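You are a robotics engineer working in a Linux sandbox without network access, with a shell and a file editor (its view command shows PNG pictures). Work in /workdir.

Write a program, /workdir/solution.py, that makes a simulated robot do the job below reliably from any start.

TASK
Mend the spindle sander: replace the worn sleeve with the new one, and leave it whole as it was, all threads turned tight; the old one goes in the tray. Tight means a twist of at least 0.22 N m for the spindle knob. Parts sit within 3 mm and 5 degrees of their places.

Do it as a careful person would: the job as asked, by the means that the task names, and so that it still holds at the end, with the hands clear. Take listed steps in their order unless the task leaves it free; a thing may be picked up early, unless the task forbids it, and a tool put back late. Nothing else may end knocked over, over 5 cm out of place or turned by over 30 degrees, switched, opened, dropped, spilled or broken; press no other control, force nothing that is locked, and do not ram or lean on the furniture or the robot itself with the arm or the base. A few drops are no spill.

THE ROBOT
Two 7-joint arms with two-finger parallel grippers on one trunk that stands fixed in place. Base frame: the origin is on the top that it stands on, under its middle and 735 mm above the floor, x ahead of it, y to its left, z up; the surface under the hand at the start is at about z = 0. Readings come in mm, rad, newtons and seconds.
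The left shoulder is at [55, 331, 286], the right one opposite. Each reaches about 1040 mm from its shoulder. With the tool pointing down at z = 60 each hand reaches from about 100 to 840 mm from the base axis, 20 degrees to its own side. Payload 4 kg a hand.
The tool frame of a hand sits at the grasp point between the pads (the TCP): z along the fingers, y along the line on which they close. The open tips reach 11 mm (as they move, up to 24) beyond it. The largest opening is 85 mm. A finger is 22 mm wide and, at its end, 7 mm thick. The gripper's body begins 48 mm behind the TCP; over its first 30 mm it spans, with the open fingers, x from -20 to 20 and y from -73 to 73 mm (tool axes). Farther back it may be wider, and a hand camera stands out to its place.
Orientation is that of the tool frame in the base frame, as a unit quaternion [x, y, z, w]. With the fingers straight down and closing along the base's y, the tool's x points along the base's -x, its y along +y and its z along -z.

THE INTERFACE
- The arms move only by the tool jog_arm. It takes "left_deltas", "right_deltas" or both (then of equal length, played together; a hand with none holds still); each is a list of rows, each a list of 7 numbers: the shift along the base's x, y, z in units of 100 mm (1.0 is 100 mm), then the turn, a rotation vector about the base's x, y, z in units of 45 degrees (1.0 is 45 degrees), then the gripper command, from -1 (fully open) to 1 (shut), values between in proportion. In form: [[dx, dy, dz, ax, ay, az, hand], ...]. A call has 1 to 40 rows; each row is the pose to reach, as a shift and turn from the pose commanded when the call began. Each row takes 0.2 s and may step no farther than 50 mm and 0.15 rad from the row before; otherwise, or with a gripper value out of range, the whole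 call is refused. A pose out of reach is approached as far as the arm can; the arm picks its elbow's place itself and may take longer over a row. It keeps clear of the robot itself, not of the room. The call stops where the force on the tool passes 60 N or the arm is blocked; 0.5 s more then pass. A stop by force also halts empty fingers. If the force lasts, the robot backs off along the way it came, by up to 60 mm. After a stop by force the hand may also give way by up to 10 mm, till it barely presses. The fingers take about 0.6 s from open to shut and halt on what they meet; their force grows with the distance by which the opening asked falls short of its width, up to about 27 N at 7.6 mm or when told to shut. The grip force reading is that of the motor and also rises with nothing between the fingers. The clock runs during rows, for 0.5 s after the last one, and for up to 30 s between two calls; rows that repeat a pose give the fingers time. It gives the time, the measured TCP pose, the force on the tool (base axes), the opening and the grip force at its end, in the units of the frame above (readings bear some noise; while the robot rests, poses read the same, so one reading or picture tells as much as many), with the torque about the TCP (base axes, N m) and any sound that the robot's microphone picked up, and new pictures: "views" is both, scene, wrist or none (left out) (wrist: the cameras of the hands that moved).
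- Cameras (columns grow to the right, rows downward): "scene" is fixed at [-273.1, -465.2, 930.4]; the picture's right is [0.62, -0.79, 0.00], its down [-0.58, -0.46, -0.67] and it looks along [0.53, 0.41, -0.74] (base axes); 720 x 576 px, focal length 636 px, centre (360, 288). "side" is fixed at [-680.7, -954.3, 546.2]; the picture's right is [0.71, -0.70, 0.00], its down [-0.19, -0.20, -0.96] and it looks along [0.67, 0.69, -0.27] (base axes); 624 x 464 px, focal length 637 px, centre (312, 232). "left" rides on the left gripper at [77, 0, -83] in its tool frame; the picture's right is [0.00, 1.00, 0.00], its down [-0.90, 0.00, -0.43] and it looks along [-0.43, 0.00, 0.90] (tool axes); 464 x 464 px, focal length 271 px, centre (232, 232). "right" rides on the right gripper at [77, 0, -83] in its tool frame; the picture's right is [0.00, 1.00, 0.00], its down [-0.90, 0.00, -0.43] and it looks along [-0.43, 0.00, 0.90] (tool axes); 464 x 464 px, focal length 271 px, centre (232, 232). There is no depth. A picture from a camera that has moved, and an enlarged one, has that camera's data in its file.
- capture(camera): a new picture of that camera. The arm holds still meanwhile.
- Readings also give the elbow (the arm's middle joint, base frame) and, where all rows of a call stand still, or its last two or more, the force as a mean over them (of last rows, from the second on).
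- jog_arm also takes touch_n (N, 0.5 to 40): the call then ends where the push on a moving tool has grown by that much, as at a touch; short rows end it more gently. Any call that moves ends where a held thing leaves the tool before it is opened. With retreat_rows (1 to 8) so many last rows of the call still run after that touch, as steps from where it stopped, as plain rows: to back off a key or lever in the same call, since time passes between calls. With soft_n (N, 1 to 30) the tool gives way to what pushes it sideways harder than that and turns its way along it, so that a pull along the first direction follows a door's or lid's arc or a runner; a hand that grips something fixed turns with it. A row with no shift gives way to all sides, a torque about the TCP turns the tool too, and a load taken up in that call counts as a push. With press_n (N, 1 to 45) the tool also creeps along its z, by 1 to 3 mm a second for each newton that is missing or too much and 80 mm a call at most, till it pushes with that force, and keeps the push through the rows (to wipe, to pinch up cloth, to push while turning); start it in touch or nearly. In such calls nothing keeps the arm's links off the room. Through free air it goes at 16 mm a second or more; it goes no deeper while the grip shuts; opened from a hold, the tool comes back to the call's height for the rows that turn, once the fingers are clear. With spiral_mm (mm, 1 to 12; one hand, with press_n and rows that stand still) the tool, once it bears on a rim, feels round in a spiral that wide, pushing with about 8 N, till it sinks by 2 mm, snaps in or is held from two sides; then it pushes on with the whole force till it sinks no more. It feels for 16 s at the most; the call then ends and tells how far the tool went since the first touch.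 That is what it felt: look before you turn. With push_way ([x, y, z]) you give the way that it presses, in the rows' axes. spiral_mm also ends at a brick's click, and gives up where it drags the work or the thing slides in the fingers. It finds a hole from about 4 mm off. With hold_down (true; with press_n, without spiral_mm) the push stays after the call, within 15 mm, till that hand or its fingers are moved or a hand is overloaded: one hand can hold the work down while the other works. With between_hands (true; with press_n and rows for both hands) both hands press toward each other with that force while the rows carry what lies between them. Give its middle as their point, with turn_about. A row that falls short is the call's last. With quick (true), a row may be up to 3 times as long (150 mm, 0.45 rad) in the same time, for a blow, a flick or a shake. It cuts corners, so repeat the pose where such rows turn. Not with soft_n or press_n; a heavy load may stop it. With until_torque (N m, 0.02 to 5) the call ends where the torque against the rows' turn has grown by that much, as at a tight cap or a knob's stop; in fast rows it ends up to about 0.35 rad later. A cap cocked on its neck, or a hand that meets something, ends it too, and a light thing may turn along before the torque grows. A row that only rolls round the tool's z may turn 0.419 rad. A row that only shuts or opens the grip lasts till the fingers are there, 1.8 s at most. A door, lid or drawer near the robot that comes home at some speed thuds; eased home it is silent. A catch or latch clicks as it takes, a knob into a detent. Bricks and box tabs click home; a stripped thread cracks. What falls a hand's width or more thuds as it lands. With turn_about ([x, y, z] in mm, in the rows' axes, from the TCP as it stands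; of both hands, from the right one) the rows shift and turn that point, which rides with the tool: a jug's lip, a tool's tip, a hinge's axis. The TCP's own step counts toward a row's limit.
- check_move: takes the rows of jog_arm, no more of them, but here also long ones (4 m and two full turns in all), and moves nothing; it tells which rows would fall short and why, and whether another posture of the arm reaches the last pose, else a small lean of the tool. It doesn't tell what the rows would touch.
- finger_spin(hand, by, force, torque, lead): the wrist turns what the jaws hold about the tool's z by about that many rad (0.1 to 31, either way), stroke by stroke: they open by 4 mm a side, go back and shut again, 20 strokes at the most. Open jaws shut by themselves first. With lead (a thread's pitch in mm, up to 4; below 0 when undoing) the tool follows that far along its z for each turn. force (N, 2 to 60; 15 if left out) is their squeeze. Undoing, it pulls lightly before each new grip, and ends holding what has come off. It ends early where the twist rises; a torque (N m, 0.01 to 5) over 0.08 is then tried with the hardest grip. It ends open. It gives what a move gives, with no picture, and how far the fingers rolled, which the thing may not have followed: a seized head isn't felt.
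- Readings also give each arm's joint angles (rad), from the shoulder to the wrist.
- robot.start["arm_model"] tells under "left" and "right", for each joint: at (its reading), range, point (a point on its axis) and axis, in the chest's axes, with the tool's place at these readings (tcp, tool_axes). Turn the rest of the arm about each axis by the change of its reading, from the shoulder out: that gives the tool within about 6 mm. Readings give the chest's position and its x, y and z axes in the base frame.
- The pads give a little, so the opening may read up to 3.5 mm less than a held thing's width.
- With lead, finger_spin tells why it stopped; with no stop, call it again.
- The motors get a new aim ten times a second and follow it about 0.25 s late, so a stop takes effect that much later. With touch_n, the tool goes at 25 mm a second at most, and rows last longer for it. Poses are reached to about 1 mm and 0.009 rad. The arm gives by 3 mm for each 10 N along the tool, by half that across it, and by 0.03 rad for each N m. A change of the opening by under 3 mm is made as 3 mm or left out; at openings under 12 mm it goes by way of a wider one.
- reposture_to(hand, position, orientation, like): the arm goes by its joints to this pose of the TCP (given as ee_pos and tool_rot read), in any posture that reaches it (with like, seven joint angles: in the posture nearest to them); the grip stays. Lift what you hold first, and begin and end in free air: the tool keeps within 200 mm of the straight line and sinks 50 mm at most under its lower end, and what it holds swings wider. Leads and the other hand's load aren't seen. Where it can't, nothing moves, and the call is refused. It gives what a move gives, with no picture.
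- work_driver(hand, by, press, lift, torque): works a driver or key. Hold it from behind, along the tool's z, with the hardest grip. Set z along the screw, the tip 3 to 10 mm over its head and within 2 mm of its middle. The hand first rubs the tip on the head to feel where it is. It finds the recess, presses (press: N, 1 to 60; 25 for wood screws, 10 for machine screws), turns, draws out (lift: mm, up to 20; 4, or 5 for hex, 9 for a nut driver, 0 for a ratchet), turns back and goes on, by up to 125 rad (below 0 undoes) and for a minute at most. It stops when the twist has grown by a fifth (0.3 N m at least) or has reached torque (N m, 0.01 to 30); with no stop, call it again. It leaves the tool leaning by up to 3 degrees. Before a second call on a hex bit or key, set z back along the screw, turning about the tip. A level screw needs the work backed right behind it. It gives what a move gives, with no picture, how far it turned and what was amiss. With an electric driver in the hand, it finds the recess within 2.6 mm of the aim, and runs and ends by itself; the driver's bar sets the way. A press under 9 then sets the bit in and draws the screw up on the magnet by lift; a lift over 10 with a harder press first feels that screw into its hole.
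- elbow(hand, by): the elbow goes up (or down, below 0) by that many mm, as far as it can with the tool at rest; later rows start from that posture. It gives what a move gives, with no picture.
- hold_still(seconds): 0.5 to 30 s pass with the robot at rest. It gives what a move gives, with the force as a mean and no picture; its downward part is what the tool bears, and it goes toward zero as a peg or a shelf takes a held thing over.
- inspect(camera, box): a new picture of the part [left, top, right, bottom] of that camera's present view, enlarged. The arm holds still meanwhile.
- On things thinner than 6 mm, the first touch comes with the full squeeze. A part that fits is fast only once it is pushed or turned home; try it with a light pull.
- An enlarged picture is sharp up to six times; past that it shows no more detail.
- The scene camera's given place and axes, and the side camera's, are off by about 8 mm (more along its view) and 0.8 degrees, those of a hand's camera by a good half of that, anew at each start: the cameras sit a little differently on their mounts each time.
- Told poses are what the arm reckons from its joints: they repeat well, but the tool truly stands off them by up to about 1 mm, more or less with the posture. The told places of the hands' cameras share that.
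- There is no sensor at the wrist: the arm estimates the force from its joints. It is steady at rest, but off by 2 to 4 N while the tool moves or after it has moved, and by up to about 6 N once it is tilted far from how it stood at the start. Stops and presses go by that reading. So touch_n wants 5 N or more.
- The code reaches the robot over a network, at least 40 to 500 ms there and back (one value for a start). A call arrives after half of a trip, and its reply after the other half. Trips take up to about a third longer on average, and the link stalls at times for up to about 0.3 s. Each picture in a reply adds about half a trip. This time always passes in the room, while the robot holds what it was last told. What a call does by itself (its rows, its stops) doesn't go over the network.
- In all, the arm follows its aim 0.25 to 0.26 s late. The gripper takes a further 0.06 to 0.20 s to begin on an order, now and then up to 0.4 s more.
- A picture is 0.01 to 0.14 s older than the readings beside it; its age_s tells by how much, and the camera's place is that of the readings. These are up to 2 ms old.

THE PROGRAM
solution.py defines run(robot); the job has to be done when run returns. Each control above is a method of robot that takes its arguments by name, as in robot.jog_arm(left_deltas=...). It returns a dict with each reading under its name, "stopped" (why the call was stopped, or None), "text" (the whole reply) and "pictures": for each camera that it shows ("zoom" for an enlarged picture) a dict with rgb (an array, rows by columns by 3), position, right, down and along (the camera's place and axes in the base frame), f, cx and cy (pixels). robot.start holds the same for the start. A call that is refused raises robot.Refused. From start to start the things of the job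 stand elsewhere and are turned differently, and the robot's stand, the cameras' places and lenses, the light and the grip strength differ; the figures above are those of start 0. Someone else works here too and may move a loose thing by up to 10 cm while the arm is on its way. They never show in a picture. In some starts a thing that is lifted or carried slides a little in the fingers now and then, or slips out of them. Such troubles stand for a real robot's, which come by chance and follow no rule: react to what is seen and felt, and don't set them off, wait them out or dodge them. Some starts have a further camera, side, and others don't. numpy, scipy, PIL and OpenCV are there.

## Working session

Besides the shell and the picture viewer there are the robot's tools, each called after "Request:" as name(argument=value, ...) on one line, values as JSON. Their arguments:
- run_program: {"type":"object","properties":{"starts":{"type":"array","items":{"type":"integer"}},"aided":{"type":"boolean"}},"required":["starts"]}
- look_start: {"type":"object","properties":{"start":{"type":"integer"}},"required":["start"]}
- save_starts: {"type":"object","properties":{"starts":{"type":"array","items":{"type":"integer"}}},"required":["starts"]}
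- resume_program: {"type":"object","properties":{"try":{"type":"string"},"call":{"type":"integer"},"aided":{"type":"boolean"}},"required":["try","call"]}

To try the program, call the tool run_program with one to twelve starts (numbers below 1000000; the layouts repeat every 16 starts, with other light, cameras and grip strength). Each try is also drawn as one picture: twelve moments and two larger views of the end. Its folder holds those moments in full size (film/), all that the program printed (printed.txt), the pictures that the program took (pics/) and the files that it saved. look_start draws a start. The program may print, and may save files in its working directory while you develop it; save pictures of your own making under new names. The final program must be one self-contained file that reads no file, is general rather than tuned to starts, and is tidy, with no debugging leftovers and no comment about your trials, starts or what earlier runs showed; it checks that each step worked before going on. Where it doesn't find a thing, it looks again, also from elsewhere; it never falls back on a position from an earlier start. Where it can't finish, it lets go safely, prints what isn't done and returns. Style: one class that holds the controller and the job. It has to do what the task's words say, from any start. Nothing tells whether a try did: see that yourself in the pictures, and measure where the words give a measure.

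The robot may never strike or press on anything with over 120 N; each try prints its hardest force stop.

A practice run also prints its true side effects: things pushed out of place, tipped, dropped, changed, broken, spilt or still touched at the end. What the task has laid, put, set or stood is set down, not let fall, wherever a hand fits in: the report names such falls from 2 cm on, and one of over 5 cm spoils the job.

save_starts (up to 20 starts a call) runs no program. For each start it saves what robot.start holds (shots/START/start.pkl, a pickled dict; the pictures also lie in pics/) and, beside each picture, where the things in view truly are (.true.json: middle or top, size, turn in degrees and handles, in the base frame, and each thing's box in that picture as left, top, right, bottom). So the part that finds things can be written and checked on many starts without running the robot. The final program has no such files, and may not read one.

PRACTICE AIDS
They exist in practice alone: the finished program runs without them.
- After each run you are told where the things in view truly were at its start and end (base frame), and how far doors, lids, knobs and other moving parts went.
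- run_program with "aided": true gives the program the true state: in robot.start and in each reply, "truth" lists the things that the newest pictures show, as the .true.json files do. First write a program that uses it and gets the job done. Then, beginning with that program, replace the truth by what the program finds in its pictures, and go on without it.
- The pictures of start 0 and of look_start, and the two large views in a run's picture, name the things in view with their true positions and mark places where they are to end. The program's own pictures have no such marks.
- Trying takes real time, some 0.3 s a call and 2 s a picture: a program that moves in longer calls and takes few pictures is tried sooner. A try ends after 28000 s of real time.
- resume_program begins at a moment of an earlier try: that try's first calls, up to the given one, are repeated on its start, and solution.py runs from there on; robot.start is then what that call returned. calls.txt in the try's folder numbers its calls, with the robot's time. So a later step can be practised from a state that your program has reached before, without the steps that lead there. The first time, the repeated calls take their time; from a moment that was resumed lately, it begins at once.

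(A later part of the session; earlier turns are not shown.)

```bash
cd /workdir; cat dev/motion.py
```

```text
class SanderMender:
    """Changes the sanding sleeve with the right hand, guided by that hand's camera.

    A step that goes amiss but can be tried again raises InterruptedError; one that can't, RuntimeError.
    """

    def __init__(self, robot):
        self.robot = robot
        self.reading = robot.start
        self.aim, self.opening = self.tool(), 85.0
        camera = robot.start["pictures"]["right"]
        axes = np.c_[camera["right"], camera["down"], camera["along"]]
        self.mount = np.linalg.inv(self.tool()) @ frame(camera["position"], axes=Rotation.from_matrix(axes).as_matrix())
        self.place, self.last_seen, self.unseen, self.visited = {}, {}, [], []
        self.fitted = {"guard", "knob", "collar", "washer", "worn sleeve"}
        self.held = self.in_hand = self.sighted = self.span = self.usual = None
        self.random = np.random.default_rng(0)

    # ------------------------------------------------------------------ the arms and the room round them

    def tool(self, hand="right"):
        return frame(self.reading[hand + "_ee_pos"], axes=Rotation.from_quat(self.reading[hand + "_tool_rot"]).as_matrix())

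    def angles(self, hand="right"):
        return np.array(self.reading[hand + "_joint angles"], float)

    def kinematics(self, postures, hand="right"):
        """For each set of joint angles: the tool's pose, and each joint's point and axis."""
        model = self.robot.start["arm_model"][hand]
        points, axes = np.array(model["point"])[..., None], np.array(model["axis"])[..., None]
        turns = np.subtract(postures, model["at"])[..., None, None] * axes
        links = np.tile(np.eye(4), (len(postures), 7, 1, 1))
        links[..., :3, :3] = Rotation.from_rotvec(turns.reshape(-1, 3)).as_matrix().reshape(-1, 7, 3, 3)
        links[..., :3, 3:] = points - links[..., :3, :3] @ points
        chain = frame(self.robot.start["chest position"], axes=np.transpose(self.robot.start["chest axes"]))
        for joint in range(7):
            chain = links[:, joint] = chain @ links[:, joint]
        return (chain @ frame(model["tcp"], axes=np.transpose(model["tool_axes"])),
                (links[..., :3, :3] @ points + links[..., :3, 3:])[..., 0], (links[..., :3, :3] @ axes)[..., 0])

    def solve(self, goals, postures, hand="right", free=(1, 1, 0, 1, 1, 1, 1)):
        """Turns the free joints from the postures till the tool is at the goals. Returns the new postures and
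        how far (rad) each keeps within the joints' ranges; that is negative, too, for a goal that isn't reached."""
        for _ in range(14):
            poses, points, axes = self.kinematics(postures, hand)
            miss = np.c_[(goals - poses)[:, :3, 3] / 1000, turn_between(poses, goals)]
            reached = np.abs(miss).max(1) < 0.001
            if reached.all():
                break
            slopes = np.dstack([np.cross(axes, poses[:, None, :3, 3] - points) / 1000, axes]) * np.reshape(free, (7, 1))
            step = (slopes @ np.linalg.solve(slopes.transpose(0, 2, 1) @ slopes + 1e-4 * np.eye(6), miss[..., None]))[..., 0]
            postures = postures + step / np.maximum(2 * np.abs(step[:, :6]).max(1, keepdims=True), 1)
        low, high = np.transpose(self.robot.start["arm_model"][hand]["range"])
        postures = (postures + np.pi) % (2 * np.pi) - np.pi
        return postures, np.where(reached, (np.minimum(postures - low, high - postures) - JOINT_MARGIN).min(1), -1)

    def obstacles(self, hand="right", skip=()):
        other = "left" if hand == "right" else "right"
        points = self.kinematics([self.angles(other)], other)[1][0]
        solids = STAND + [rod(60, points[a], points[b]) for a, b in ((0, 1), (1, 3), (3, 5), (5, 6))]
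        solids += placed(self.tool(other), [block(-60, 100, -75, 75, -170, 24)])
        for name, pose in self.place.items():
            if name not in skip:
                solids += placed(pose, THINGS[name]["solids"])
        return solids

    def hand_points(self, opening=None, load=True):
        """Points on an empty hand with that opening or, with none, on the right hand as it is."""
        solids = hand_solids(opening or (self.span + 2 if self.held else self.opening))
        if self.held and load and not opening:
            solids += placed(self.in_hand, THINGS[self.held]["solids"])
        return skin(solids, 16)

    def arm_gaps(self, joints, solids):
        links = [np.linspace(joints[:, a], joints[:, b], 8, axis=1) for a, b in ((2, 3), (3, 5), (5, 6))]
        return gaps(np.hstack(links), solids, ROOMY + LINK_RADIUS) - LINK_RADIUS

    def prospects(self, goals, stops, opening=None, skip=(), least=2.5):
        """For tool poses, each to be entered from a stop before it: a cost that grows as the room for hand and arm
        shrinks and is endless where there is none, and the best posture at the stop."""
        points, solids = self.hand_points(opening, load=False), self.obstacles(skip=skip) + self.unseen
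        costs, postures, fit = np.full(len(goals), np.inf), np.tile(HOME, (len(goals), 1)), np.arange(len(goals))
        for rise, share in ((3, 0), (25, 0), (3, 0.35), (3, 0.7)):
            poses = goals[fit] + share * (stops[fit] - goals[fit])
            fit = fit[gaps(mapped(poses, points) + rise * UP, solids) > least]
        fit = fit[gaps(mapped(stops[fit], self.hand_points(opening)), self.obstacles() + self.unseen) > 3]
        for swivel in (0, 0.4, -0.4, 0.8, -0.8):
            todo = fit[costs[fit] > 30 * abs(swivel)]
            if len(todo):
                there, slack = self.solve(goals[todo], np.tile(HOME + swivel * SWIVEL, (len(todo), 1)))
                before, slack_before = self.solve(stops[todo], there)
                room = np.minimum(*(self.arm_gaps(self.kinematics(angles)[1], solids) for angles in (there, before)))
                slack = np.minimum(slack, slack_before)
                cost = 30 * abs(swivel) + 100 * np.maximum(0.2 - slack, 0) + ROOMY - room + 3 * np.abs(there[:, 6])
                better = (slack > 0) & (room > 5) & (np.abs(before - there).max(1) < 0.8) & (there[:, 5] > 0.3) & (cost < costs[todo])
                costs[todo[better]], postures[todo[better]] = cost[better], before[better]
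        fit = costs < np.inf
        costs[fit] += sum(2 * (ROOMY - gaps(mapped(goals[fit], points) + rise * UP, solids)) for rise in (10, 20))
        return costs, postures

    def route(self, goal, hand="right"):
        """The postures at the corners of a clear way to the goal's posture, or None. Two trees of ways grow from
        the two ends till they meet: first round things and ever higher over them, and then at random."""
        points, solids = self.hand_points(85 if hand == "left" else None), self.obstacles(hand) + self.unseen
        ends = np.array([self.solve(self.tool(hand)[None], self.angles(hand)[None], hand, np.ones(7))[0][0], goal])
        low, high = np.transpose(self.robot.start["arm_model"][hand]["range"]) + (JOINT_MARGIN, -JOINT_MARGIN)

        def room(postures):
            poses, joints, _ = self.kinematics(postures, hand)
            return np.minimum(gaps(mapped(poses, points), solids), self.arm_gaps(joints, solids))

        def advance(start, end):
            steps = np.linspace(start, end, int(np.abs(end - start) @ LEVERS / 25) + 2)
            needed = np.minimum((room_at_ends + np.abs(steps[:, None] - ends) @ LEVERS / 50).min(1), MARGIN)
            return steps[int(np.cumprod(room(steps[1:]) > needed[1:]).sum())]

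        def grow(tree, target):
            branch = min(tree, key=lambda branch: np.abs(branch[-1] - target) @ LEVERS)
            tree.append(branch + [advance(branch[-1], target)])
            return tree[-1][-1]

        def targets():
            poses = self.kinematics(ends, hand)[0]
            yield 0, goal
            for height, spread, side, roll in itertools.product((0, 15, 35, 60, 90, 130, 180), (0, 30, 60), (0, 1), (0, 1)):
                shift = (*self.random.normal(0, spread, 2), poses[:, 2, 3].max() + height - poses[side, 2, 3])
                lifted, slack = self.solve(shifted(poses[side], shift)[None], ends[[side]], hand)
                if slack[0] > 0:
                    yield side, np.r_[lifted[0, :6], ends[roll, 6]]
            for count in range(300):
                near = trees[count % 2][self.random.integers(len(trees[count % 2]))][-1]
                yield count % 2, np.clip(near + self.random.normal(0, 0.08 * (1 + count % 5), 7), low, high)

        room_at_ends, trees = room(ends) - 1.5, [[[end]] for end in ends]
        for side, target in targets():
            tip = grow(trees[side], target)
            if np.array_equal(grow(trees[1 - side], tip), tip):
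                corners, path = trees[0][-1] + trees[1][-1][-2::-1], [ends[0]]
                while len(corners) > 1:
                    clear = (i for i in range(len(corners) - 1, 1, -1) if np.array_equal(advance(corners[0], corners[i]), corners[i]))
                    corners = corners[next(clear, 1):]
                    path.append(corners[0])
                return path
        return None

    # ------------------------------------------------------------------ moving

    def check_grip(self):
        if self.held and (self.reading["right_width"] < max(self.span / 2, self.opening + 1.5) or "left the tool" in self.reading["text"]):
            name, self.held = self.held, None
            self.last_seen[name] = (self.tool() @ self.in_hand)[:3, 3]
            raise InterruptedError(f"the {name} left the fingers")

    def swing(self, path, hand="right"):
        """Takes the arm through the postures, in steps so short that it keeps to the straight way between them."""
        for start, end in itertools.pairwise(path):
            steps = np.linspace(start, end, int(np.abs(end - start)[:6].max() / 0.5) + 2)[1:]
            for posture, pose in zip(steps, self.kinematics(steps, hand)[0]):
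                self.reading = self.robot.reposture_to(hand=hand, position=pose[:3, 3].tolist(), like=posture.tolist(),
                                                       orientation=Rotation.from_matrix(pose[:3, :3]).as_quat().tolist())
                self.aim = self.tool()
                self.check_grip()
                if self.reading["stopped"] or np.linalg.norm((self.tool(hand) - pose)[:3, 3]) > 8:
                    raise InterruptedError("the arm was stopped on its way")

    def travel(self, options, opening=None, lead_in=lambda goal: np.zeros(3), **limits):
        """Goes for the best of the (cost, tool pose) options that the hand can reach and returns it, or None.
        lead_in gives the shift from that pose to the place before it at which the hand stops.
        Poses like those that were gone for earlier in this step of the job cost more, so that a new try differs."""
        if not options:
            return None
        costs, goals = (np.array(part) for part in zip(*options))
        extra, postures = self.prospects(goals, np.array([shifted(goal, lead_in(goal)) for goal in goals]), opening, **limits)
        costs = costs + extra + 3 * np.abs(postures - self.angles()).max(1)
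        for _ in range(min(np.isfinite(costs).sum(), 4)):
            repeats = sum(np.exp(-np.sum(((goals - pose)[:, :3] / (0.8, 0.8, 0.8, 30)) ** 2, (1, 2))) for pose in self.visited)
            best = np.argmin(costs + 50 * repeats)
            costs[best] = np.inf
            self.visited.append(goals[best])
            if opening and opening < self.opening:
                self.set_opening(opening)
            path = self.route(postures[best])
            if path is not None:
                self.swing(path)
                if opening and opening > self.opening:
                    self.set_opening(opening)
                return goals[best]
        return None

    def rows(self, path):
        """As many of the poses as one call can take, as its rows."""
        rows, last, before = [], np.zeros(3), self.aim
        for pose in path[:40]:
            turn = turn_between(self.aim, pose)
            turn = min(turn, turn * (1 - 2 * np.pi / max(np.linalg.norm(turn), 1e-6)), key=lambda t: np.linalg.norm(t - last))
            if rows and np.linalg.norm(turn - last) > np.linalg.norm(turn_between(before, pose)) + 0.01:
                break
            rows.append(np.r_[(pose - self.aim)[:3, 3] / 100, turn / (np.pi / 4), max(1 - 2 * self.opening / 85, -1)].tolist())
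            last, before = turn, pose
        return rows

    def play(self, path, bound=False, **options):
        """Moves the tool along the path and tells whether it was stopped. Bound is a hand that bears on something."""
        stopped = False
        while path and not stopped:
            rows = self.rows(path)
            self.reading = self.robot.jog_arm(right_deltas=rows, **options)
            stopped = bool(self.reading["stopped"]) or "out of reach" in self.reading["text"]
            self.aim = path[len(rows) - 1] if bound and not stopped else self.tool()
            path = path[len(rows):]
        self.check_grip()
        return stopped

    def set_opening(self, opening, bound=False):
        self.opening = opening
        self.play([self.aim] * 2, bound=bound)

    def nudge(self, goal):
        self.play(line(self.aim, goal) + [goal])

    def rise(self, height):
        self.play(line(self.aim, shifted(self.aim, UP * height)))

    def withdraw(self, height):
        """Takes the hand up, straight or back along its fingers, as far as that way is clear."""
        points, solids, paths = self.hand_points(), self.obstacles(), []
        for way in (UP, -self.aim[:3, 2]):
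            poses = np.array([self.aim] + line(self.aim, shifted(self.aim, way * height / max(way[2], 0.7))))
            room = gaps(mapped(poses, points), solids, MARGIN)
            clear = (room > min(room[0] - 2, 2)) & (self.solve(poses, np.tile(self.angles(), (len(poses), 1)))[1] > -0.06)
            last = np.argmax((4 * room + poses[:, 2, 3])[:np.cumprod(clear[1:]).sum() + 1])
            paths.append(((4 * room[last] + poses[last, 2, 3]) // 10, list(poses[1:last + 1])))
        self.play(max(paths, key=lambda path: path[0])[1])

    def sink(self, goal, careful=(), way=UP, touch=TOUCH):
        """Feels its way in to the goal, slowly near the careful heights. Tells whether it touched."""
        left, path = (self.aim - goal)[:3, 3] @ way, []
        while left > 0:
            left = max(left - (2 if any(-5 < goal[2, 3] + left - mark < 9 for mark in careful) else 5), 0)
            path.append(shifted(goal, way * left))
        return self.play(path or [goal], touch_n=touch)
```

```bash
cd /workdir; cat dev/vision.py
```

```text
    # ------------------------------------------------------------------ seeing

    def look(self):
        picture = self.robot.capture(camera="right")["pictures"]["right"]
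        rgb = picture["rgb"].astype(np.float32) / 255
        red, green, blue = np.log(cv2.GaussianBlur(rgb, (0, 0), 1.0) + 0.016).transpose(2, 0, 1)
        return {"image": cv2.GaussianBlur(np.sqrt(rgb), (0, 0), 0.7), "colour": np.dstack([red - green, blue - green, green]),
                "f": picture["f"], "centre": np.array([picture["cx"], picture["cy"]]) - 0.5,
                "tool": self.tool(), "opening": self.reading["right_width"]}

    def prepared(self, name, view, skip=()):
        """The view, with how well each pixel has the thing's colour and with the solids that may hide it."""
        solids = hand_solids(view["opening"] - 1)[:7]
        if self.held not in (None, name):
            solids += placed(self.in_hand, THINGS[self.held]["solids"])
        low, high = np.array(COLOURS[name], np.float32)
        likeness = 1 - (np.maximum(low - view["colour"], view["colour"] - high) / COLOUR_FRINGE).max(-1).clip(0, 1)
        return {**view, "likeness": likeness, "camera": view["tool"] @ self.mount,
                "screens": placed(view["tool"], solids) + self.obstacles(skip=[name, *skip])}

    @staticmethod
    def outline(thing, pose, view):
        """Those of the thing's edge samples that the view would show, and how many are turned its way."""
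        rows, eye = thing["edges"], view["camera"][:3, 3]
        first, second = ((rows[:, 2:] * (local(pose, eye) - rows[:, :1])).sum(-1) > 0).T
        rows = rows[(first != second) | (first & ((rows[:, 2] * rows[:, 3]).sum(1) < 0.7))]
        rows = rows[~hidden(thing["solids"], rows[:, 0], local(pose, eye), -1.2)]
        points = mapped(pose, rows[:, 0])
        return rows[in_picture(view, project(view, view["camera"], points)) & ~hidden(view["screens"], points, eye)], len(rows)

    def slide(self, thing, pose, views, shifts, step):
        """The (score, pose) at the one of the shifts where the thing's outline lies best on edges of its colour."""
        scores, count = np.zeros(len(shifts)), 0.0
        for view in views:
            rows, facing = self.outline(thing, pose, view)
            count += 0.75 * len(rows) + 0.25 * facing
            if len(rows):
                rows = carried(pose, rows)
                span = max(2.0, 0.7 * step * view["f"] / np.linalg.norm(pose[:3, 3] - view["camera"][:3, 3]))
                across = trace(view, view["camera"], rows)[2] * span
                pixels = project(view, view["camera"], rows[:, 0] + shifts[:, None])
                contrast = np.linalg.norm(sample(view["image"], pixels + across) - sample(view["image"], pixels - across), axis=-1)
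                colour = sample(view["likeness"], pixels - 1.3 * across) - 0.5 * sample(view["likeness"], pixels + 1.3 * across)
                scores += (np.minimum(contrast / CLEAR_EDGE, 1) * (0.5 + 0.5 * colour.clip(0, 1))).sum(1)
        return scores.max() / count, shifted(pose, shifts[np.argmax(scores)])

    def align(self, thing, pose, views, spread, reaches, axes=np.eye(3)):
        """Fits the pose to the edges in the views. The spread tells how far it may be off: three shifts (mm) and
        three turns (degrees) in the given axes, and with six more the camera's mount as well.
        Returns the pose, the mount and the share of the outline that lies on edges."""
        free, pivot = np.flatnonzero(spread), mapped(pose, thing["edges"][:, 0].mean(0))
        weight, state = 1 / np.array(spread, float)[free] ** 2, np.zeros(len(free))

        def arranged(values):
            change = np.zeros(12)
            change[free] = values
            return (shifted(turned(pose, axes @ np.radians(change[3:6]), pivot), axes @ change[:3]),
                    self.mount @ frame(change[6:9], axes=rotation(np.radians(change[9:]))))

        def misses(values):
            now, mount = arranged(values)
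            return np.concatenate([((project(view, view["tool"] @ mount, mapped(now, points)) - found) * across).sum(1)
                                   for view, points, found, across in matches])

        for reach in reaches:
            (now, mount), matches, count = arranged(state), [], 0.0
            for view in views:
                view = {**view, "camera": view["tool"] @ mount}
                rows, facing = self.outline(thing, now, view)
                count += 0.85 * len(rows) + 0.15 * facing
                pixels, along, across = trace(view, view["camera"], carried(now, rows))
                found, clear = nearest_edges(view, pixels, along, across, reach)
                matches.append((view, rows[clear, 0], found[clear], across[clear]))
            for _ in range(3):
                miss = misses(state)
                slopes = np.array([(misses(state + nudge) - miss) / 1e-3 for nudge in 1e-3 * np.eye(len(free))])
                trust = slopes / (1 + (4 * miss / reach) ** 2)
                state = state - np.linalg.solve(trust @ slopes.T + np.diag(weight), trust @ miss + weight * state)
        return (*arranged(state), np.count_nonzero(np.abs(misses(state)) < 0.9) / count)

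    def best_fit(self, name, views, seeds, reach, spread, axes=np.eye(3)):
        """Slides the seed poses along the first two of the free axes and refines the best. Returns (score, pose)."""
        thing, fits, span = THINGS[name], [], np.linspace(-reach, reach, 13)
        shifts = lattice(span, span) @ axes.T[np.argsort(spread[:3])[1:]]
        tries = sorted((self.slide(thing, seed, views, shifts, reach / 6) for seed in seeds if views), key=lambda fit: -fit[0])
        solids = self.obstacles(skip=[name, *THINGS.keys() - {"leaflet", "tray"}])
        for pose in [pose for _, pose in tries[:5]] + seeds[:bool(views)]:
            pose, _, share = self.align(thing, pose, views, spread, (3 + reach // 6, 4, 3, 2), axes)
            if gaps(mapped(pose, thing["edges"][:, 0])[None], solids)[0] > -12:
                fits.append((np.sqrt(share * self.slide(thing, pose, views, np.zeros((1, 3)), 0)[0]), pose))
        return max(fits, key=lambda fit: fit[0], default=(0.0, None))

    def patches(self, name, views, lift, count):
        """The points, lift over the bench, at which edges of the thing's colour crowd, the most crowded first."""
        xs, ys = np.arange(-120.0, 520, 6), np.arange(-560.0, 660, 6)
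        points = lattice(xs, ys, [0])
        points[:, 2] = self.support(points) + lift
        total, seen = np.zeros(len(points)), np.zeros(len(points))
        for view in views:
            slope = sum(np.abs(cv2.Sobel(view["image"], -1, *order)).sum(-1) for order in ((1, 0), (0, 1))) / 8
            marks = cv2.GaussianBlur(view["likeness"] * np.minimum(slope / CLEAR_EDGE * 2, 1), (0, 0), 2)
            pixels = project(view, view["camera"], points)
            shown = in_picture(view, pixels)
            shown[shown] = ~hidden(view["screens"], points[shown], view["camera"][:3, 3], 2.0)
            total, seen = total + shown * sample(marks, pixels), seen + shown
        if "sander" in self.place:
            total *= distance(block(*BENCH, -500, 500), local(self.place["sander"], points)) < 0
        size = THINGS[name]["size"] / 6
        crowd = cv2.GaussianBlur((total / (seen + 0.5)).reshape(len(xs), -1), (0, 0), size / 3)
        peaks = np.flatnonzero((crowd == cv2.dilate(crowd, np.ones((int(size / 2) | 3,) * 2))) & (crowd > 0.005))
        return points[peaks[np.argsort(-crowd.ravel()[peaks])][:count]]

    @staticmethod
    def rests(name, upright=False):
        """The ways the thing can lie with its middle over the origin, at every heading that looks different."""
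        thing, poses = THINGS[name], []
        for spin, tip in RESTS.get(name, [(0, 0)])[:1 if upright else None]:
            lying = frame(axes=rotation((0, np.radians(tip), 0))) @ frame(yaw=spin)
            points = mapped(lying, thing["edges"][:, 0])
            lying = shifted(lying, -(points.min(0) + points.max(0) * (1, 1, 0)) / (2, 2, 1))
            period = thing["period"] if tip % 180 == 0 else 360 if thing["period"] else 180
            poses += [frame(yaw=yaw) @ lying for yaw in np.arange(0, period or 1, min(20, 1300 / thing["size"]))]
        return poses

    def find(self, name, views, upright=False, guess=None):
        """Looks for the thing all over the views, on its seat, and round a guessed pose. Returns (score, pose)."""
        views, thing, rests = [self.prepared(name, view) for view in views], THINGS[name], self.rests(name, upright)
        lift = thing["height"] / 2 if upright else min(thing["height"] / 2, 30)
        spots = self.patches(name, views, lift, int(np.clip(1100 / len(rests), 4, 30 - 20 * upright)))
        seeds = [shifted(rest, spot - UP * lift) for spot in spots for rest in rests]
        if guess is not None:
            points = mapped(guess, thing["edges"][:, 0])
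            seeds = [guess] + [shifted(rest, (points.min(0) + points.max(0) * (1, 1, 0)) / (2, 2, 1)) for rest in rests] + seeds
        if "seat" in thing and not upright:
            seeds += [self.seat(name) @ frame(UP * height, yaw) for height in (0, thing["entry"] - thing["seat"][2])
                      for yaw in range(0, 72 if name == "knob" else 1, 18)]
        return self.best_fit(name, views, seeds, 8 + 0.3 * thing["size"], (9, 9, 0, 0, 0, 9 * bool(thing["period"] or not upright)))

    def view_from(self, options):
        """The view from the best of the (cost, tool pose) options that can be reached, as a list of one, or of none."""
        return [] if self.travel(options) is None else [self.look()]

    def viewpoints(self, point, clear, unlike=None):
        """The (cost, tool pose) of views of the point from more than clear over it; unlike is a pose to differ from."""
        solids, options = self.obstacles(), []
        for yaw, height, back in lattice(range(0, 360, 30), (0, 50, 110, 180), (15, 70)):
            pose = frame(point + UP * (clear + height), yaw, DOWN) @ frame((-back, 0, 0))
            if unlike is None or pose[:3, 0] @ unlike[:3, 0] < 0.55:
                screened = hidden(solids, point + np.c_[circle(15, 6), np.full(6, 8)], (pose @ self.mount)[:3, 3], 2.0).mean()
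                options.append(((height + back) / 5 + 150 * screened, pose))
        return options

    def lookouts(self, ring):
        """The views from those of the lookouts round the sander that can be reached, one by one."""
        for point, yaw in ring:
            yield from self.view_from([(up, self.place["sander"] @ frame(np.add(point, UP * up), yaw, DOWN)) for up in (0, 50)])

    def survey(self):
        """Finds the sander, measures how the camera sits on the hand, and finds the things around."""
        below = block(-1000, 1000, -1000, 1000, 0, THINGS["leaflet"]["height"])
        self.unseen = [below, block(self.tool("left")[0, 3] + 58, 1000, -1000, 1000, 0, 2000)]
        self.park_left()
        for point in FIRST_LOOKS:
            self.nudge(frame(point, 0, DOWN))
            views = [self.look()]
            score, guard = self.find("guard", views, upright=True)
            if score > SEEN:
                break
        else:
            raise RuntimeError("the sander is nowhere to be seen")
        self.place_sander(guard @ np.linalg.inv(frame(THINGS["guard"]["seat"])))
        self.find_leaflet(views)
        self.unseen = [below] + placed(self.place["sander"] @ frame((-45, 0, 0)), THINGS["sander"]["solids"][-1:])
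        self.park_left()
        for view in self.lookouts(RING):
            views.append(view)
            prepared = [self.prepared("guard", view, ["sander", *self.fitted]) for view in views]
            sander, self.mount, share = self.align(WHOLE, self.place["sander"], prepared, MOUNT_SPREAD, (14, 10, 6, 3, 2))
            self.place_sander(sander)
        if len(views) < 3 or share < SEEN:
            raise RuntimeError("the sander can't be made out")
        self.find_leaflet(views)
        self.unseen = []
        for name in ("tray", "new sleeve"):
            score, pose = self.find(name, views, upright=True)
            if score > SEEN:
                self.place[name] = pose
        for name in ("tray", "new sleeve"):
            self.locate(name)

    def place_sander(self, pose):
        self.place["sander"] = pose
        self.place.update({name: self.seat(name) for name in self.fitted})

    def find_leaflet(self, views):
        seeds = [self.place["sander"] @ frame(spot) for spot in lattice(range(-60, 200, 80), range(-480, 481, 80), [0]) if abs(spot[1]) > 200]
        score, pose = self.best_fit("leaflet", [self.prepared("leaflet", view) for view in views], seeds, 44, (9, 9, 0, 0, 0, 3))
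        if score > GLIMPSED:
            self.place["leaflet"] = pose

    def locate(self, name):
        """Where the thing is; if that isn't known, it is looked for: from here, where it was last, then all round."""
        def views():
            yield self.look()
            self.withdraw(max(OVERHEAD - self.aim[2, 3], 1))
            if name in self.last_seen:
                yield from self.view_from(self.viewpoints(self.last_seen[name] * (1, 1, 0), OVERHEAD))
            yield from self.lookouts(RING + WIDE_RING + RING)

        misleading = []
        for view in views() if name not in self.place else ():
            score, pose = self.find(name, [view], upright=name == "tray")
            if score > GLIMPSED and sum(np.linalg.norm((pose - other)[:3, 3]) < 25 for other in misleading) < 2:
                if self.examine(name, pose):
                    break
                misleading.append(pose)
        if name not in self.place:
            raise RuntimeError(f"the {name} is nowhere to be seen")
        return self.place[name]

    def examine(self, name, pose):
        """Looks closely, from two sides, at what may be the thing, and notes how it lies if it is."""
        thing, views = THINGS[name], []
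        for _ in range(2):
            points = mapped(pose, thing["edges"][:, 0])
            clear = points[:, 2].max() - points[:, 2].mean() + 70 + thing["size"] / 3
            views += self.view_from(self.viewpoints(points.mean(0), clear, views[0]["tool"] if views else None))
            score, pose = self.find(name, views, name == "tray", pose)
            if score < GLIMPSED:
                return False
        if name != "tray" and len(views) == 2:
            middle = mapped(pose, thing["edges"][:, 0].mean(0))
            seeds = [pose] + [shifted(turned(pose, (*tip, 0), middle), UP * size * thing["size"] / 2)
                              for size in (0.25, 0.5, 0.8) for tip in circle(size, 12)]
            leaning = self.best_fit(name, [self.prepared(name, view) for view in views], seeds, 15, (6, 6, 5, 9, 9, 9))
            if leaning[0] > score + 0.06:
                score, pose = leaning
        if score < SEEN:
            return False
        if thing["period"] == 0 and tilt(pose) > 90:
            pose = pose @ frame(UP * thing["height"], axes=DOWN)
        if tilt(pose) < UPRIGHT:
            pose = frame(pose[:3, 3], heading(pose))
            if "seat" in thing and np.linalg.norm((pose - self.seat(name))[:2, 3]) < 5:
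                pose[:2, 3] = self.seat(name)[:2, 3]
                self.fitted.add(name)
        self.place[name] = pose
        return True

    def confirm(self, name, least=SEEN):
        """Looks whether the thing is where it is thought to be, and corrects that. Tells how far off it was (mm);
        a thing that isn't there is endlessly far off, and one that something hides counts as in its place."""
        pose, view = self.place[name], self.prepared(name, self.look())
        shown, facing = self.outline(THINGS[name], pose, view)
        spread = (6, 6, 0, 0, 0, 9 * bool(THINGS[name]["period"] or tilt(pose) > 1))
        seeds = [pose @ frame(yaw=yaw) for yaw in range(0, 72 if name == "knob" else 1, 18)]
        score, seen = self.best_fit(name, [view], seeds, 9, spread)
        if score < least and len(shown) < 0.25 * facing:
            return 0.0
        if score < least:
            self.forget(name)
            return np.inf
        off = np.linalg.norm((seen - pose)[:3, 3])
        if name not in self.fitted or off > 3:
            self.place[name] = seen
        elif name == "knob":
            self.place[name] = frame(pose[:3, 3], heading(seen))
        return off

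    def forget(self, name):
        self.last_seen[name] = self.place.pop(name)[:3, 3]
        self.fitted.discard(name)

    def gauge(self):
        """Looks whether the held thing has slid in the fingers since the last look, and notes how it sits now."""
        name, tool, first = self.held, self.tool(), self.sighted is None
        views, pose = [self.prepared(name, self.look())], tool @ (self.in_hand if first else self.sighted)
        spread = (4, 0.5, 4, 0, 4, 9 * (name == "knob"))
        kept = self.best_fit(name, views, [pose], 0, spread, tool[:3, :3])
        seeds = [turned(pose, tool[:3, 1] * np.radians(pitch), mapped(tool, 8 * UP)) for pitch in range(-24, 25, 6)]
        slid = self.best_fit(name, views, seeds, 12, spread, tool[:3, :3])
        score, seen = slid if slid[0] > kept[0] + 0.08 else kept
        middle = UP * THINGS[name]["height"] / 2
        shift, ray = mapped(seen, middle) - mapped(pose, middle), mapped(pose, middle) - views[0]["camera"][:3, 3]
        across = np.linalg.norm(np.cross(shift, ray)) / np.linalg.norm(ray)
        pitch = np.degrees(abs(turn_between(pose, seen) @ tool[:3, 1]))
        moved = max(across, pitch * min(THINGS[name]["size"], 100) / 130) > (2.5 if first else 1.0)
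        if score > SEEN - 0.05 and (moved or first):
            self.sighted = np.linalg.inv(tool) @ seen
            if moved:
                self.in_hand = self.sighted @ np.linalg.inv(pose) @ tool @ self.in_hand
```

View /workdir/runs/047_start3006/film.png

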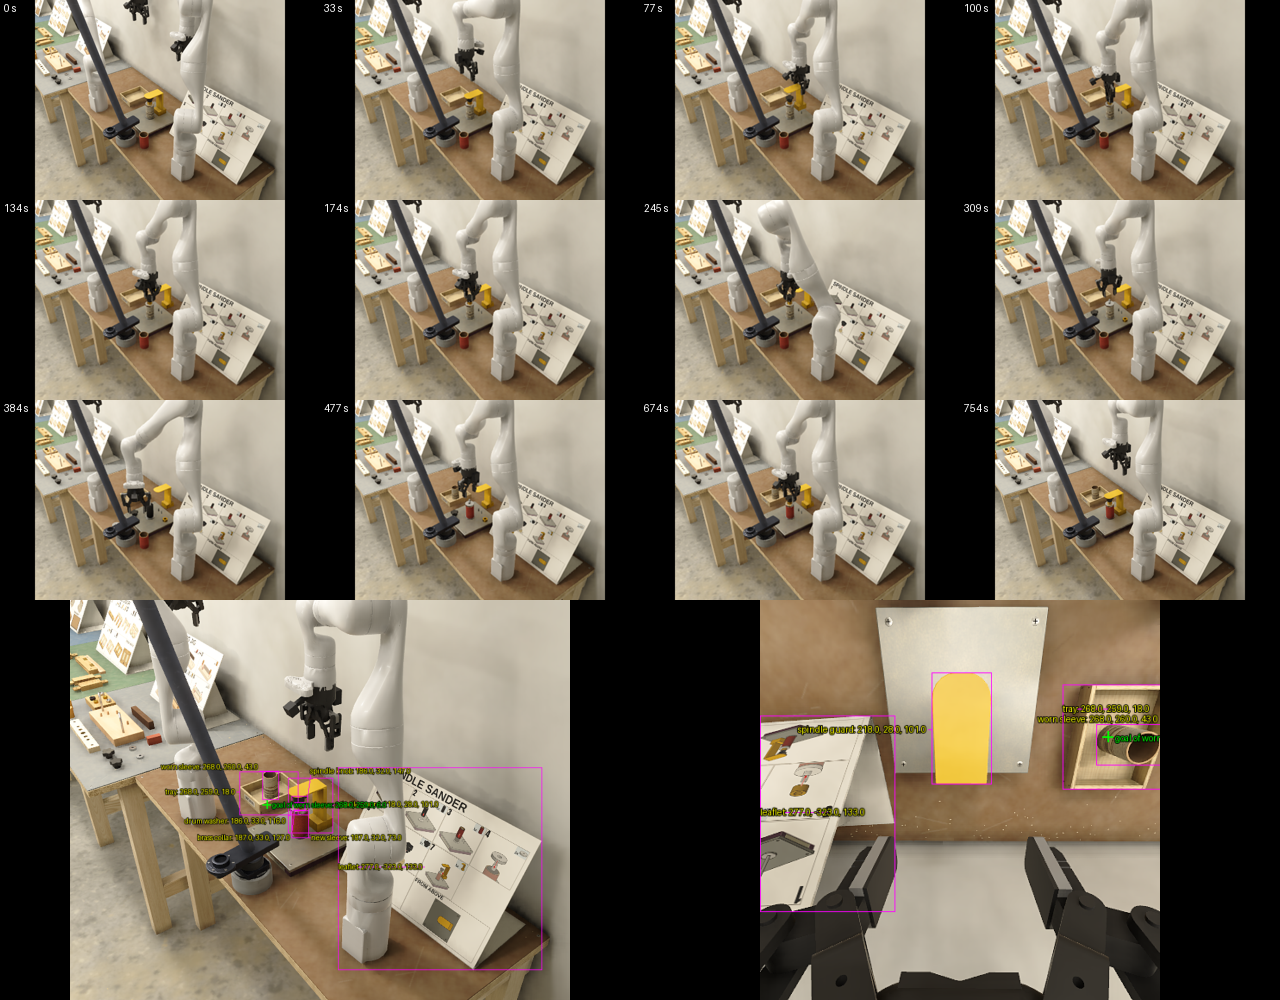

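```bash
cd /workdir; cat runs/047_start300*/printed.txt; ls runs/047_start3005; cat dev/evd.sh dev/lg.sh dev/drop.py; sh dev/evd.sh 046 40 | cut -c1-220
```

```text
calls.txt
film
film.png
pics
printed.txt
solution.py
# drop-run summary: evd.sh RUN [lines]
for f in /workdir/runs/$1*/log.txt; do echo "== $(basename $(dirname $f))"; grep -E "^ ?(DROP|RESULT|EXAMINE|INTERRUPTED|STAND_UP|PUSH_OUT|REFUSED|CRASH|MOVED|SHORT|SLID)" $f | grep -v "on purpose" | sed -E 's/ +/ /g; s/\[ /[/g; s/ \]/]/g; s/INTERRUPTED in [a-z_]+ /!/; s/RESULT [a-z ]+ ok/OK/; s/^ EXAMINE [a-z ]+ (True|False)/ EX \1/; s/True //; s/ False err/ e/; s/STAND_UP.*/UP/; s/PUSH_OUT/PUSH/; s/(SLID|SHORT|MOVED) [a-z ]+ /\1 /; s/(SLID #[0-9]+) [0-9.]+ /\1 /; s/\.[0-9]?([] ])/\1/g' | cut -c1-70 | uniq -c | sed -E 's/^ +1 //; s/^ +//' | head -${2:-70} | tr '\n' '|'; echo; done
# lg.sh RUN PATTERN BEFORE AFTER [occurrence]
n=$(grep -n -E "$2" /workdir/runs/$1/log.txt | sed -n "${5:-1}p" | cut -d: -f1); sed -n "$((n-$3)),$((n+$4))p" /workdir/runs/$1/log.txt | sed -E 's/ el=\[[^]]*\]//; s/ +/ /g; s/\[ /[/g; s/ \]/]/g; s/stopped (in row [0-9]+ )?\(right hand\)//; s/dq=.*off=[0-9.]+//; s/; the commanded.*//; s/ t=[0-9]+//' | cut -c1-130

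# practice harness: each carry loses its load once, at a random place on the way
class Dropper(Logged):
    armed = False
    def swing(s, path, hand='right'):
        if s.armed and s.held and sys._getframe(3).f_code.co_name == 'carry_over':
            s.armed = False; path = np.array(path); length = np.r_[0, np.cumsum(np.abs(np.diff(path, axis=0)) @ LEVERS)]
            at = lambda d: np.array([np.interp(d, length, path[:, j]) for j in range(7)])
            d = s.rng.uniform(0.1, 0.95) * length[-1]
            super().swing([p for p, l in zip(path, length) if l < d] + [at(d)])
            ahead = s.kinematics([at(d + 40)])[0][0][:3, 3] - s.kinematics([at(d)])[0][0][:3, 3]
            log(' DROP', s.held, local(s.place['sander'], (s.tool() @ s.in_hand)[:3, 3]))
            held, s.held, s.opening = s.held, None, s.span + 8
            s.play([shifted(s.aim, ahead * k / 3) for k in (1, 2, 3, 3, 3)])
            s.held = held; s.last_seen[held] = (s.tool() @ s.in_hand)[:3, 3]; s.held = None
            raise InterruptedError('dropped on purpose')
        super().swing(path, hand)
    def hover_over(s, name):
        if name not in s.fitted and s.pushy and s.rng.random() < 0.5:
            s.pushy = False; s.locate(name); s.push_out(name); raise InterruptedError('pushed on purpose')
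        return super().hover_over(name)
    def move(s, name, put):
        s.pushy = PUSHY
        s.armed = s.rng.random() < CHANCE and not (name == 'guard' and name in s.fitted); t0 = s.reading['time']
        try: super().move(name, put); log('RESULT', name, 'ok', round(s.reading['time'] - t0))
        except RuntimeError as e:
            log('RESULT', name, 'FAILED', e)
            raise
CHANCE = 0.75; PUSHY = False
def run(robot):
    m = Dropper(Spy(robot)); m.records = []; m.rng = np.random.default_rng(int(abs(robot.start['right_ee_pos'][0]) * 10))
    try: m.run(); log('END')
    except Exception as e: log(traceback.format_exc()); log('CRASH', repr(e))
    pickle.dump(dict(records=m.records, start={k: v for k, v in robot.start.items() if k != 'truth'}), open('records.pkl', 'wb'))
== 046_start60
OK 32|DROP knob [-60 -58 138]|EX 0.56 [210 -129 19] 90 e=[-25 -315 -31] tilt 90/90|PUSH knob|DROP guard [166 52 24]|EX 0.68 [325 172 68] 0 e=[0 0 -0] tilt 0/0|OK 88|!the hand has no way to the knob|PUSH knob|DROP guard [
== 046_start61
OK 31|DROP knob [-58 58 157]|EX 0.59 [200 359 19] 90 e=[-1 -1 0] tilt 90/90|2 UP|REFUSED reposture_to it found no way there; nothing moved|UP|REFUSED reposture_to it found no way there; nothing moved|UP|REFUSED reposture
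== 046_start62
EX 0.55 [46 -96 39] 14 e=[5 -5 2] tilt 14/0|OK 32|DROP knob [-59 63 96]|EX 0.59 [81 173 16] 55 e=[0 0 0] tilt 55/54|PUSH knob|!the hand has no way to the knob|EX 0.62 [81 173 16] 55 e=[0 0 0] tilt 55/54|UP|OK 329|DROP co
== 046_start63
EX 0.51 [25 -104 37] 0 e=[1 0 0] tilt 0/0|OK 38|DROP knob [-54 -54 158]|EX 0.51 [99 141 44] 20 e=[7 0 -0] tilt 20/180|MOVED #24 0.46 off=inf |EX 0.61 [92 141 44] 180 e=[0 -0 -0] tilt 180/180|UP|MOVED #33 0.27 off=inf |EX
== 046_start64
SHORT 10.9|!the guard didn't come to rest|SLID #12 [1 -0 10] [-0 0 0] err=[0 0 0] tilt 0/0|OK 41|DROP knob [-42 43 158]|EX 0.79 [163 -185 16] 55 e=[-0 -0 0] tilt 55/56|UP|SLID #32 [-1 -0 -6] [-0 -2 -0] err=[0 -0 -0] tilt
== 046_start65
OK 40|DROP knob [-60 61 76]|EX 0.61 [38 61 16] 55 e=[-0 -0 0] tilt 55/54|PUSH knob|DROP guard [-145 128 52]|EX False 0.37|EX False 0.34|EX False 0.40|EX False 0.34|EX False 0.38|!the guard is nowhere to be seen|RESULT gu
```

```bash
cd /workdir; sh dev/evd.sh 046 80
```

```text
== 046_start60
OK 32|DROP knob [-60 -58 138]|EX 0.56 [210 -129 19] 90 e=[-25 -315 -31] tilt 90/90|PUSH knob|DROP guard [166 52 24]|EX 0.68 [325 172 68] 0 e=[0 0 -0] tilt 0/0|OK 88|!the hand has no way to the knob|PUSH knob|DROP guard [167 34 25]|EX 0.68 [325 152 68] 0 e=[0 0 -0] tilt 0/0|SLID #44 [-0 -0 3] [0 -0 -0] err=[-1 0 -0] tilt 1/1|OK 93|!the hand has no way to the knob|PUSH knob|OK 31|!the hand has no way to the knob|PUSH knob|OK 30|!the hand has no way to the knob|PUSH knob|OK 30|!the hand has no way to the knob|PUSH knob|DROP guard [165 23 25]|EX 0.69 [334 161 68] 0 e=[-0 0 -0] tilt 0/0|OK 85|!the hand has no way to the knob|RESULT knob FAILED the hand has no way to the knob|
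== 046_start61
OK 31|DROP knob [-58 58 157]|EX 0.59 [200 359 19] 90 e=[-1 -1 0] tilt 90/90|2 UP|REFUSED reposture_to it found no way there; nothing moved|UP|REFUSED reposture_to it found no way there; nothing moved|UP|REFUSED reposture_to it found no way there; nothing moved|UP|REFUSED reposture_to it found no way there; nothing moved|UP|OK 378|DROP collar [21 -47 159]|EX 0.91 [203 -18 39] 0 e=[0 -0 0] tilt 0/0|OK 70|OK 30|DROP worn sleeve [8 59 151]|EX 0.70 [202 92 69] 0 e=[-0 -0 0] tilt 0/0|OK 61|DROP new sleeve [-26 -97 167]|EX 0.85 [65 -185 21] 90 e=[0 -0 0] tilt 90/90|UP|SHORT 72.5|OK 155|DROP washer [-111 61 160]|EX 0.83 [-36 112 4] 0 e=[-0 0 0] tilt 0/180|OK 63|DROP collar [31 -71 130]|EX 0.84 [236 -36 39] 0 e=[-0 0 0] tilt 0/0|OK 53|DROP knob [-18 22 159]|EX 0.77 [151 72 48] 55 e=[0 -0 0] tilt 55/54|UP|OK 284|DROP guard [89 18 68]|EX 0.76 [367 31 49] 100 e=[-0 0 -0] tilt 100/100|2 UP|OK 206|
== 046_start62
EX 0.55 [46 -96 39] 14 e=[5 -5 2] tilt 14/0|OK 32|DROP knob [-59 63 96]|EX 0.59 [81 173 16] 55 e=[0 0 0] tilt 55/54|PUSH knob|!the hand has no way to the knob|EX 0.62 [81 173 16] 55 e=[0 0 0] tilt 55/54|UP|OK 329|DROP collar [31 -71 86]|EX 0.78 [207 -43 39] 0 e=[-0 0 0] tilt 0/0|OK 85|DROP washer [-164 73 155]|EX 0.80 [36 126 4] 0 e=[0 -0 0] tilt 0/0|OK 67|DROP worn sleeve [56 182 166]|EX 0.57 [302 221 27] 90 e=[-7 -54 -13] tilt 90/64|OK 36|MOVED #72 0.29 off=inf |EX 0.57 [40 -90 37] 0 e=[-0 0 0] tilt 0/0|DROP new sleeve [-1 -113 124]|EX 0.78 [161 -142 22] 86 e=[-1 -0 1] tilt 86/90|MOVED #83 0.42 off=inf |EX 0.69 [161 -141 21] 90 e=[-0 0 0] tilt 90/90|UP|REFUSED reposture_to it found no way there; nothing moved|UP|SHORT -2.9|OK 188|DROP washer [-36 49 161]|EX False 0.38|EX False 0.28|EX False 0.31|EX False 0.27|!the washer is nowhere to be seen|RESULT washer FAILED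 the washer is nowhere to be seen|
== 046_start63
EX 0.51 [25 -104 37] 0 e=[1 0 0] tilt 0/0|OK 38|DROP knob [-54 -54 158]|EX 0.51 [99 141 44] 20 e=[7 0 -0] tilt 20/180|MOVED #24 0.46 off=inf |EX 0.61 [92 141 44] 180 e=[0 -0 -0] tilt 180/180|UP|MOVED #33 0.27 off=inf |EX 0.72 [33 166 16] 54 e=[0 1 0] tilt 54/56|UP|OK 359|DROP collar [-8 25 160]|EX 0.78 [155 283 7] 0 e=[-0 0 0] tilt 0/180|UP|SLID #60 [2 0 3] [0 -0 -0] err=[1 -0 -1] tilt 1/179|OK 125|DROP washer [-100 -11 159]|EX 0.80 [32 138 4] 0 False |OK 50|DROP worn sleeve [43 126 152]|EX 0.57 [224 383 40] 67 False |OK 41|DROP new sleeve [-35 -114 150]|EX 0.82 [156 -64 21] 90 False |UP|SLID #99 [-0 0 2] [0 -5 -0] |OK 125|DROP washer [-149 33 53]|EX 0.83 [41 182 4] 0 False |OK 58|DROP collar [60 -71 94]|EX 0.84 [238 52 37] 0 e=[-0 -0 -2] tilt 0/180|!the collar left the fingers|EX 0.79 [238 53 37] 0 e=[-0 0 -1] tilt 0/180|OK 71|DROP knob [-34 -32 159]|EX 0.79 [149 103 45] 0 e=[-0 0 0] tilt 0/0|OK 254|DROP guard [139 49 68]|EX 0.60 [299 169 68] 0 e=[0 0 -0] tilt 0/0|OK 90|
== 046_start64
SHORT 10.9|!the guard didn't come to rest|SLID #12 [1 -0 10] [-0 0 0] err=[0 0 0] tilt 0/0|OK 41|DROP knob [-42 43 158]|EX 0.79 [163 -185 16] 55 e=[-0 -0 0] tilt 55/56|UP|SLID #32 [-1 -0 -6] [-0 -2 -0] err=[0 -0 -0] tilt 3/0|OK 259|OK 30|DROP washer [-146 69 159]|EX 0.89 [49 119 4] 0 e=[0 0 0] tilt 0/0|OK 56|DROP worn sleeve [66 237 141]|EX 0.63 [310 287 30] 87 e=[-2 36 -13] tilt 87/55|OK 35|DROP new sleeve [-109 -174 129]|EX 0.64 [58 -130 37] 0 e=[-0 -0 0] tilt 0/0|OK 69|DROP washer [-20 25 159]|EX False 0.36|EX 0.67 [164 77 47] 33 e=[-0 0 -1] tilt 33/145|UP|SLID #86 [-2 -0 10] [0 10 -0] err=[1 -5 -9] tilt 43/145|SLID #87 [1 0 -8] [-0 -11 -0] err=[3 -0 -0] tilt 11/171|MOVED #88 0.77 off=5 |OK 119|OK 28|DROP knob [-27 30 160]|EX 0.73 [169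 71 48] 174 e=[0 0 1] tilt 174/174|UP|MOVED #113 0.43 off=inf |EX 0.79 [10 138 15] 179 e=[0 0 2] tilt 179/180|UP|SLID #121 [0 0 2] [-0 0 -0] err=[-0 1 -1] tilt 106/106|MOVED #122 0.26 off=inf |EX 0.74 [57 169 16] 54 e=[1 -0 0] tilt 54/54|UP|OK 405|DROP guard [94 7 67]|EX 0.75 [256 53 100] 0 e=[-0 -0 -0] tilt 0/0|OK 83|
== 046_start65
OK 40|DROP knob [-60 61 76]|EX 0.61 [38 61 16] 55 e=[-0 -0 0] tilt 55/54|PUSH knob|DROP guard [-145 128 52]|EX False 0.37|EX False 0.34|EX False 0.40|EX False 0.34|EX False 0.38|!the guard is nowhere to be seen|RESULT guard FAILED the guard is nowhere to be seen|!the guard is nowhere to be seen|RESULT knob FAILED the guard is nowhere to be seen|
```

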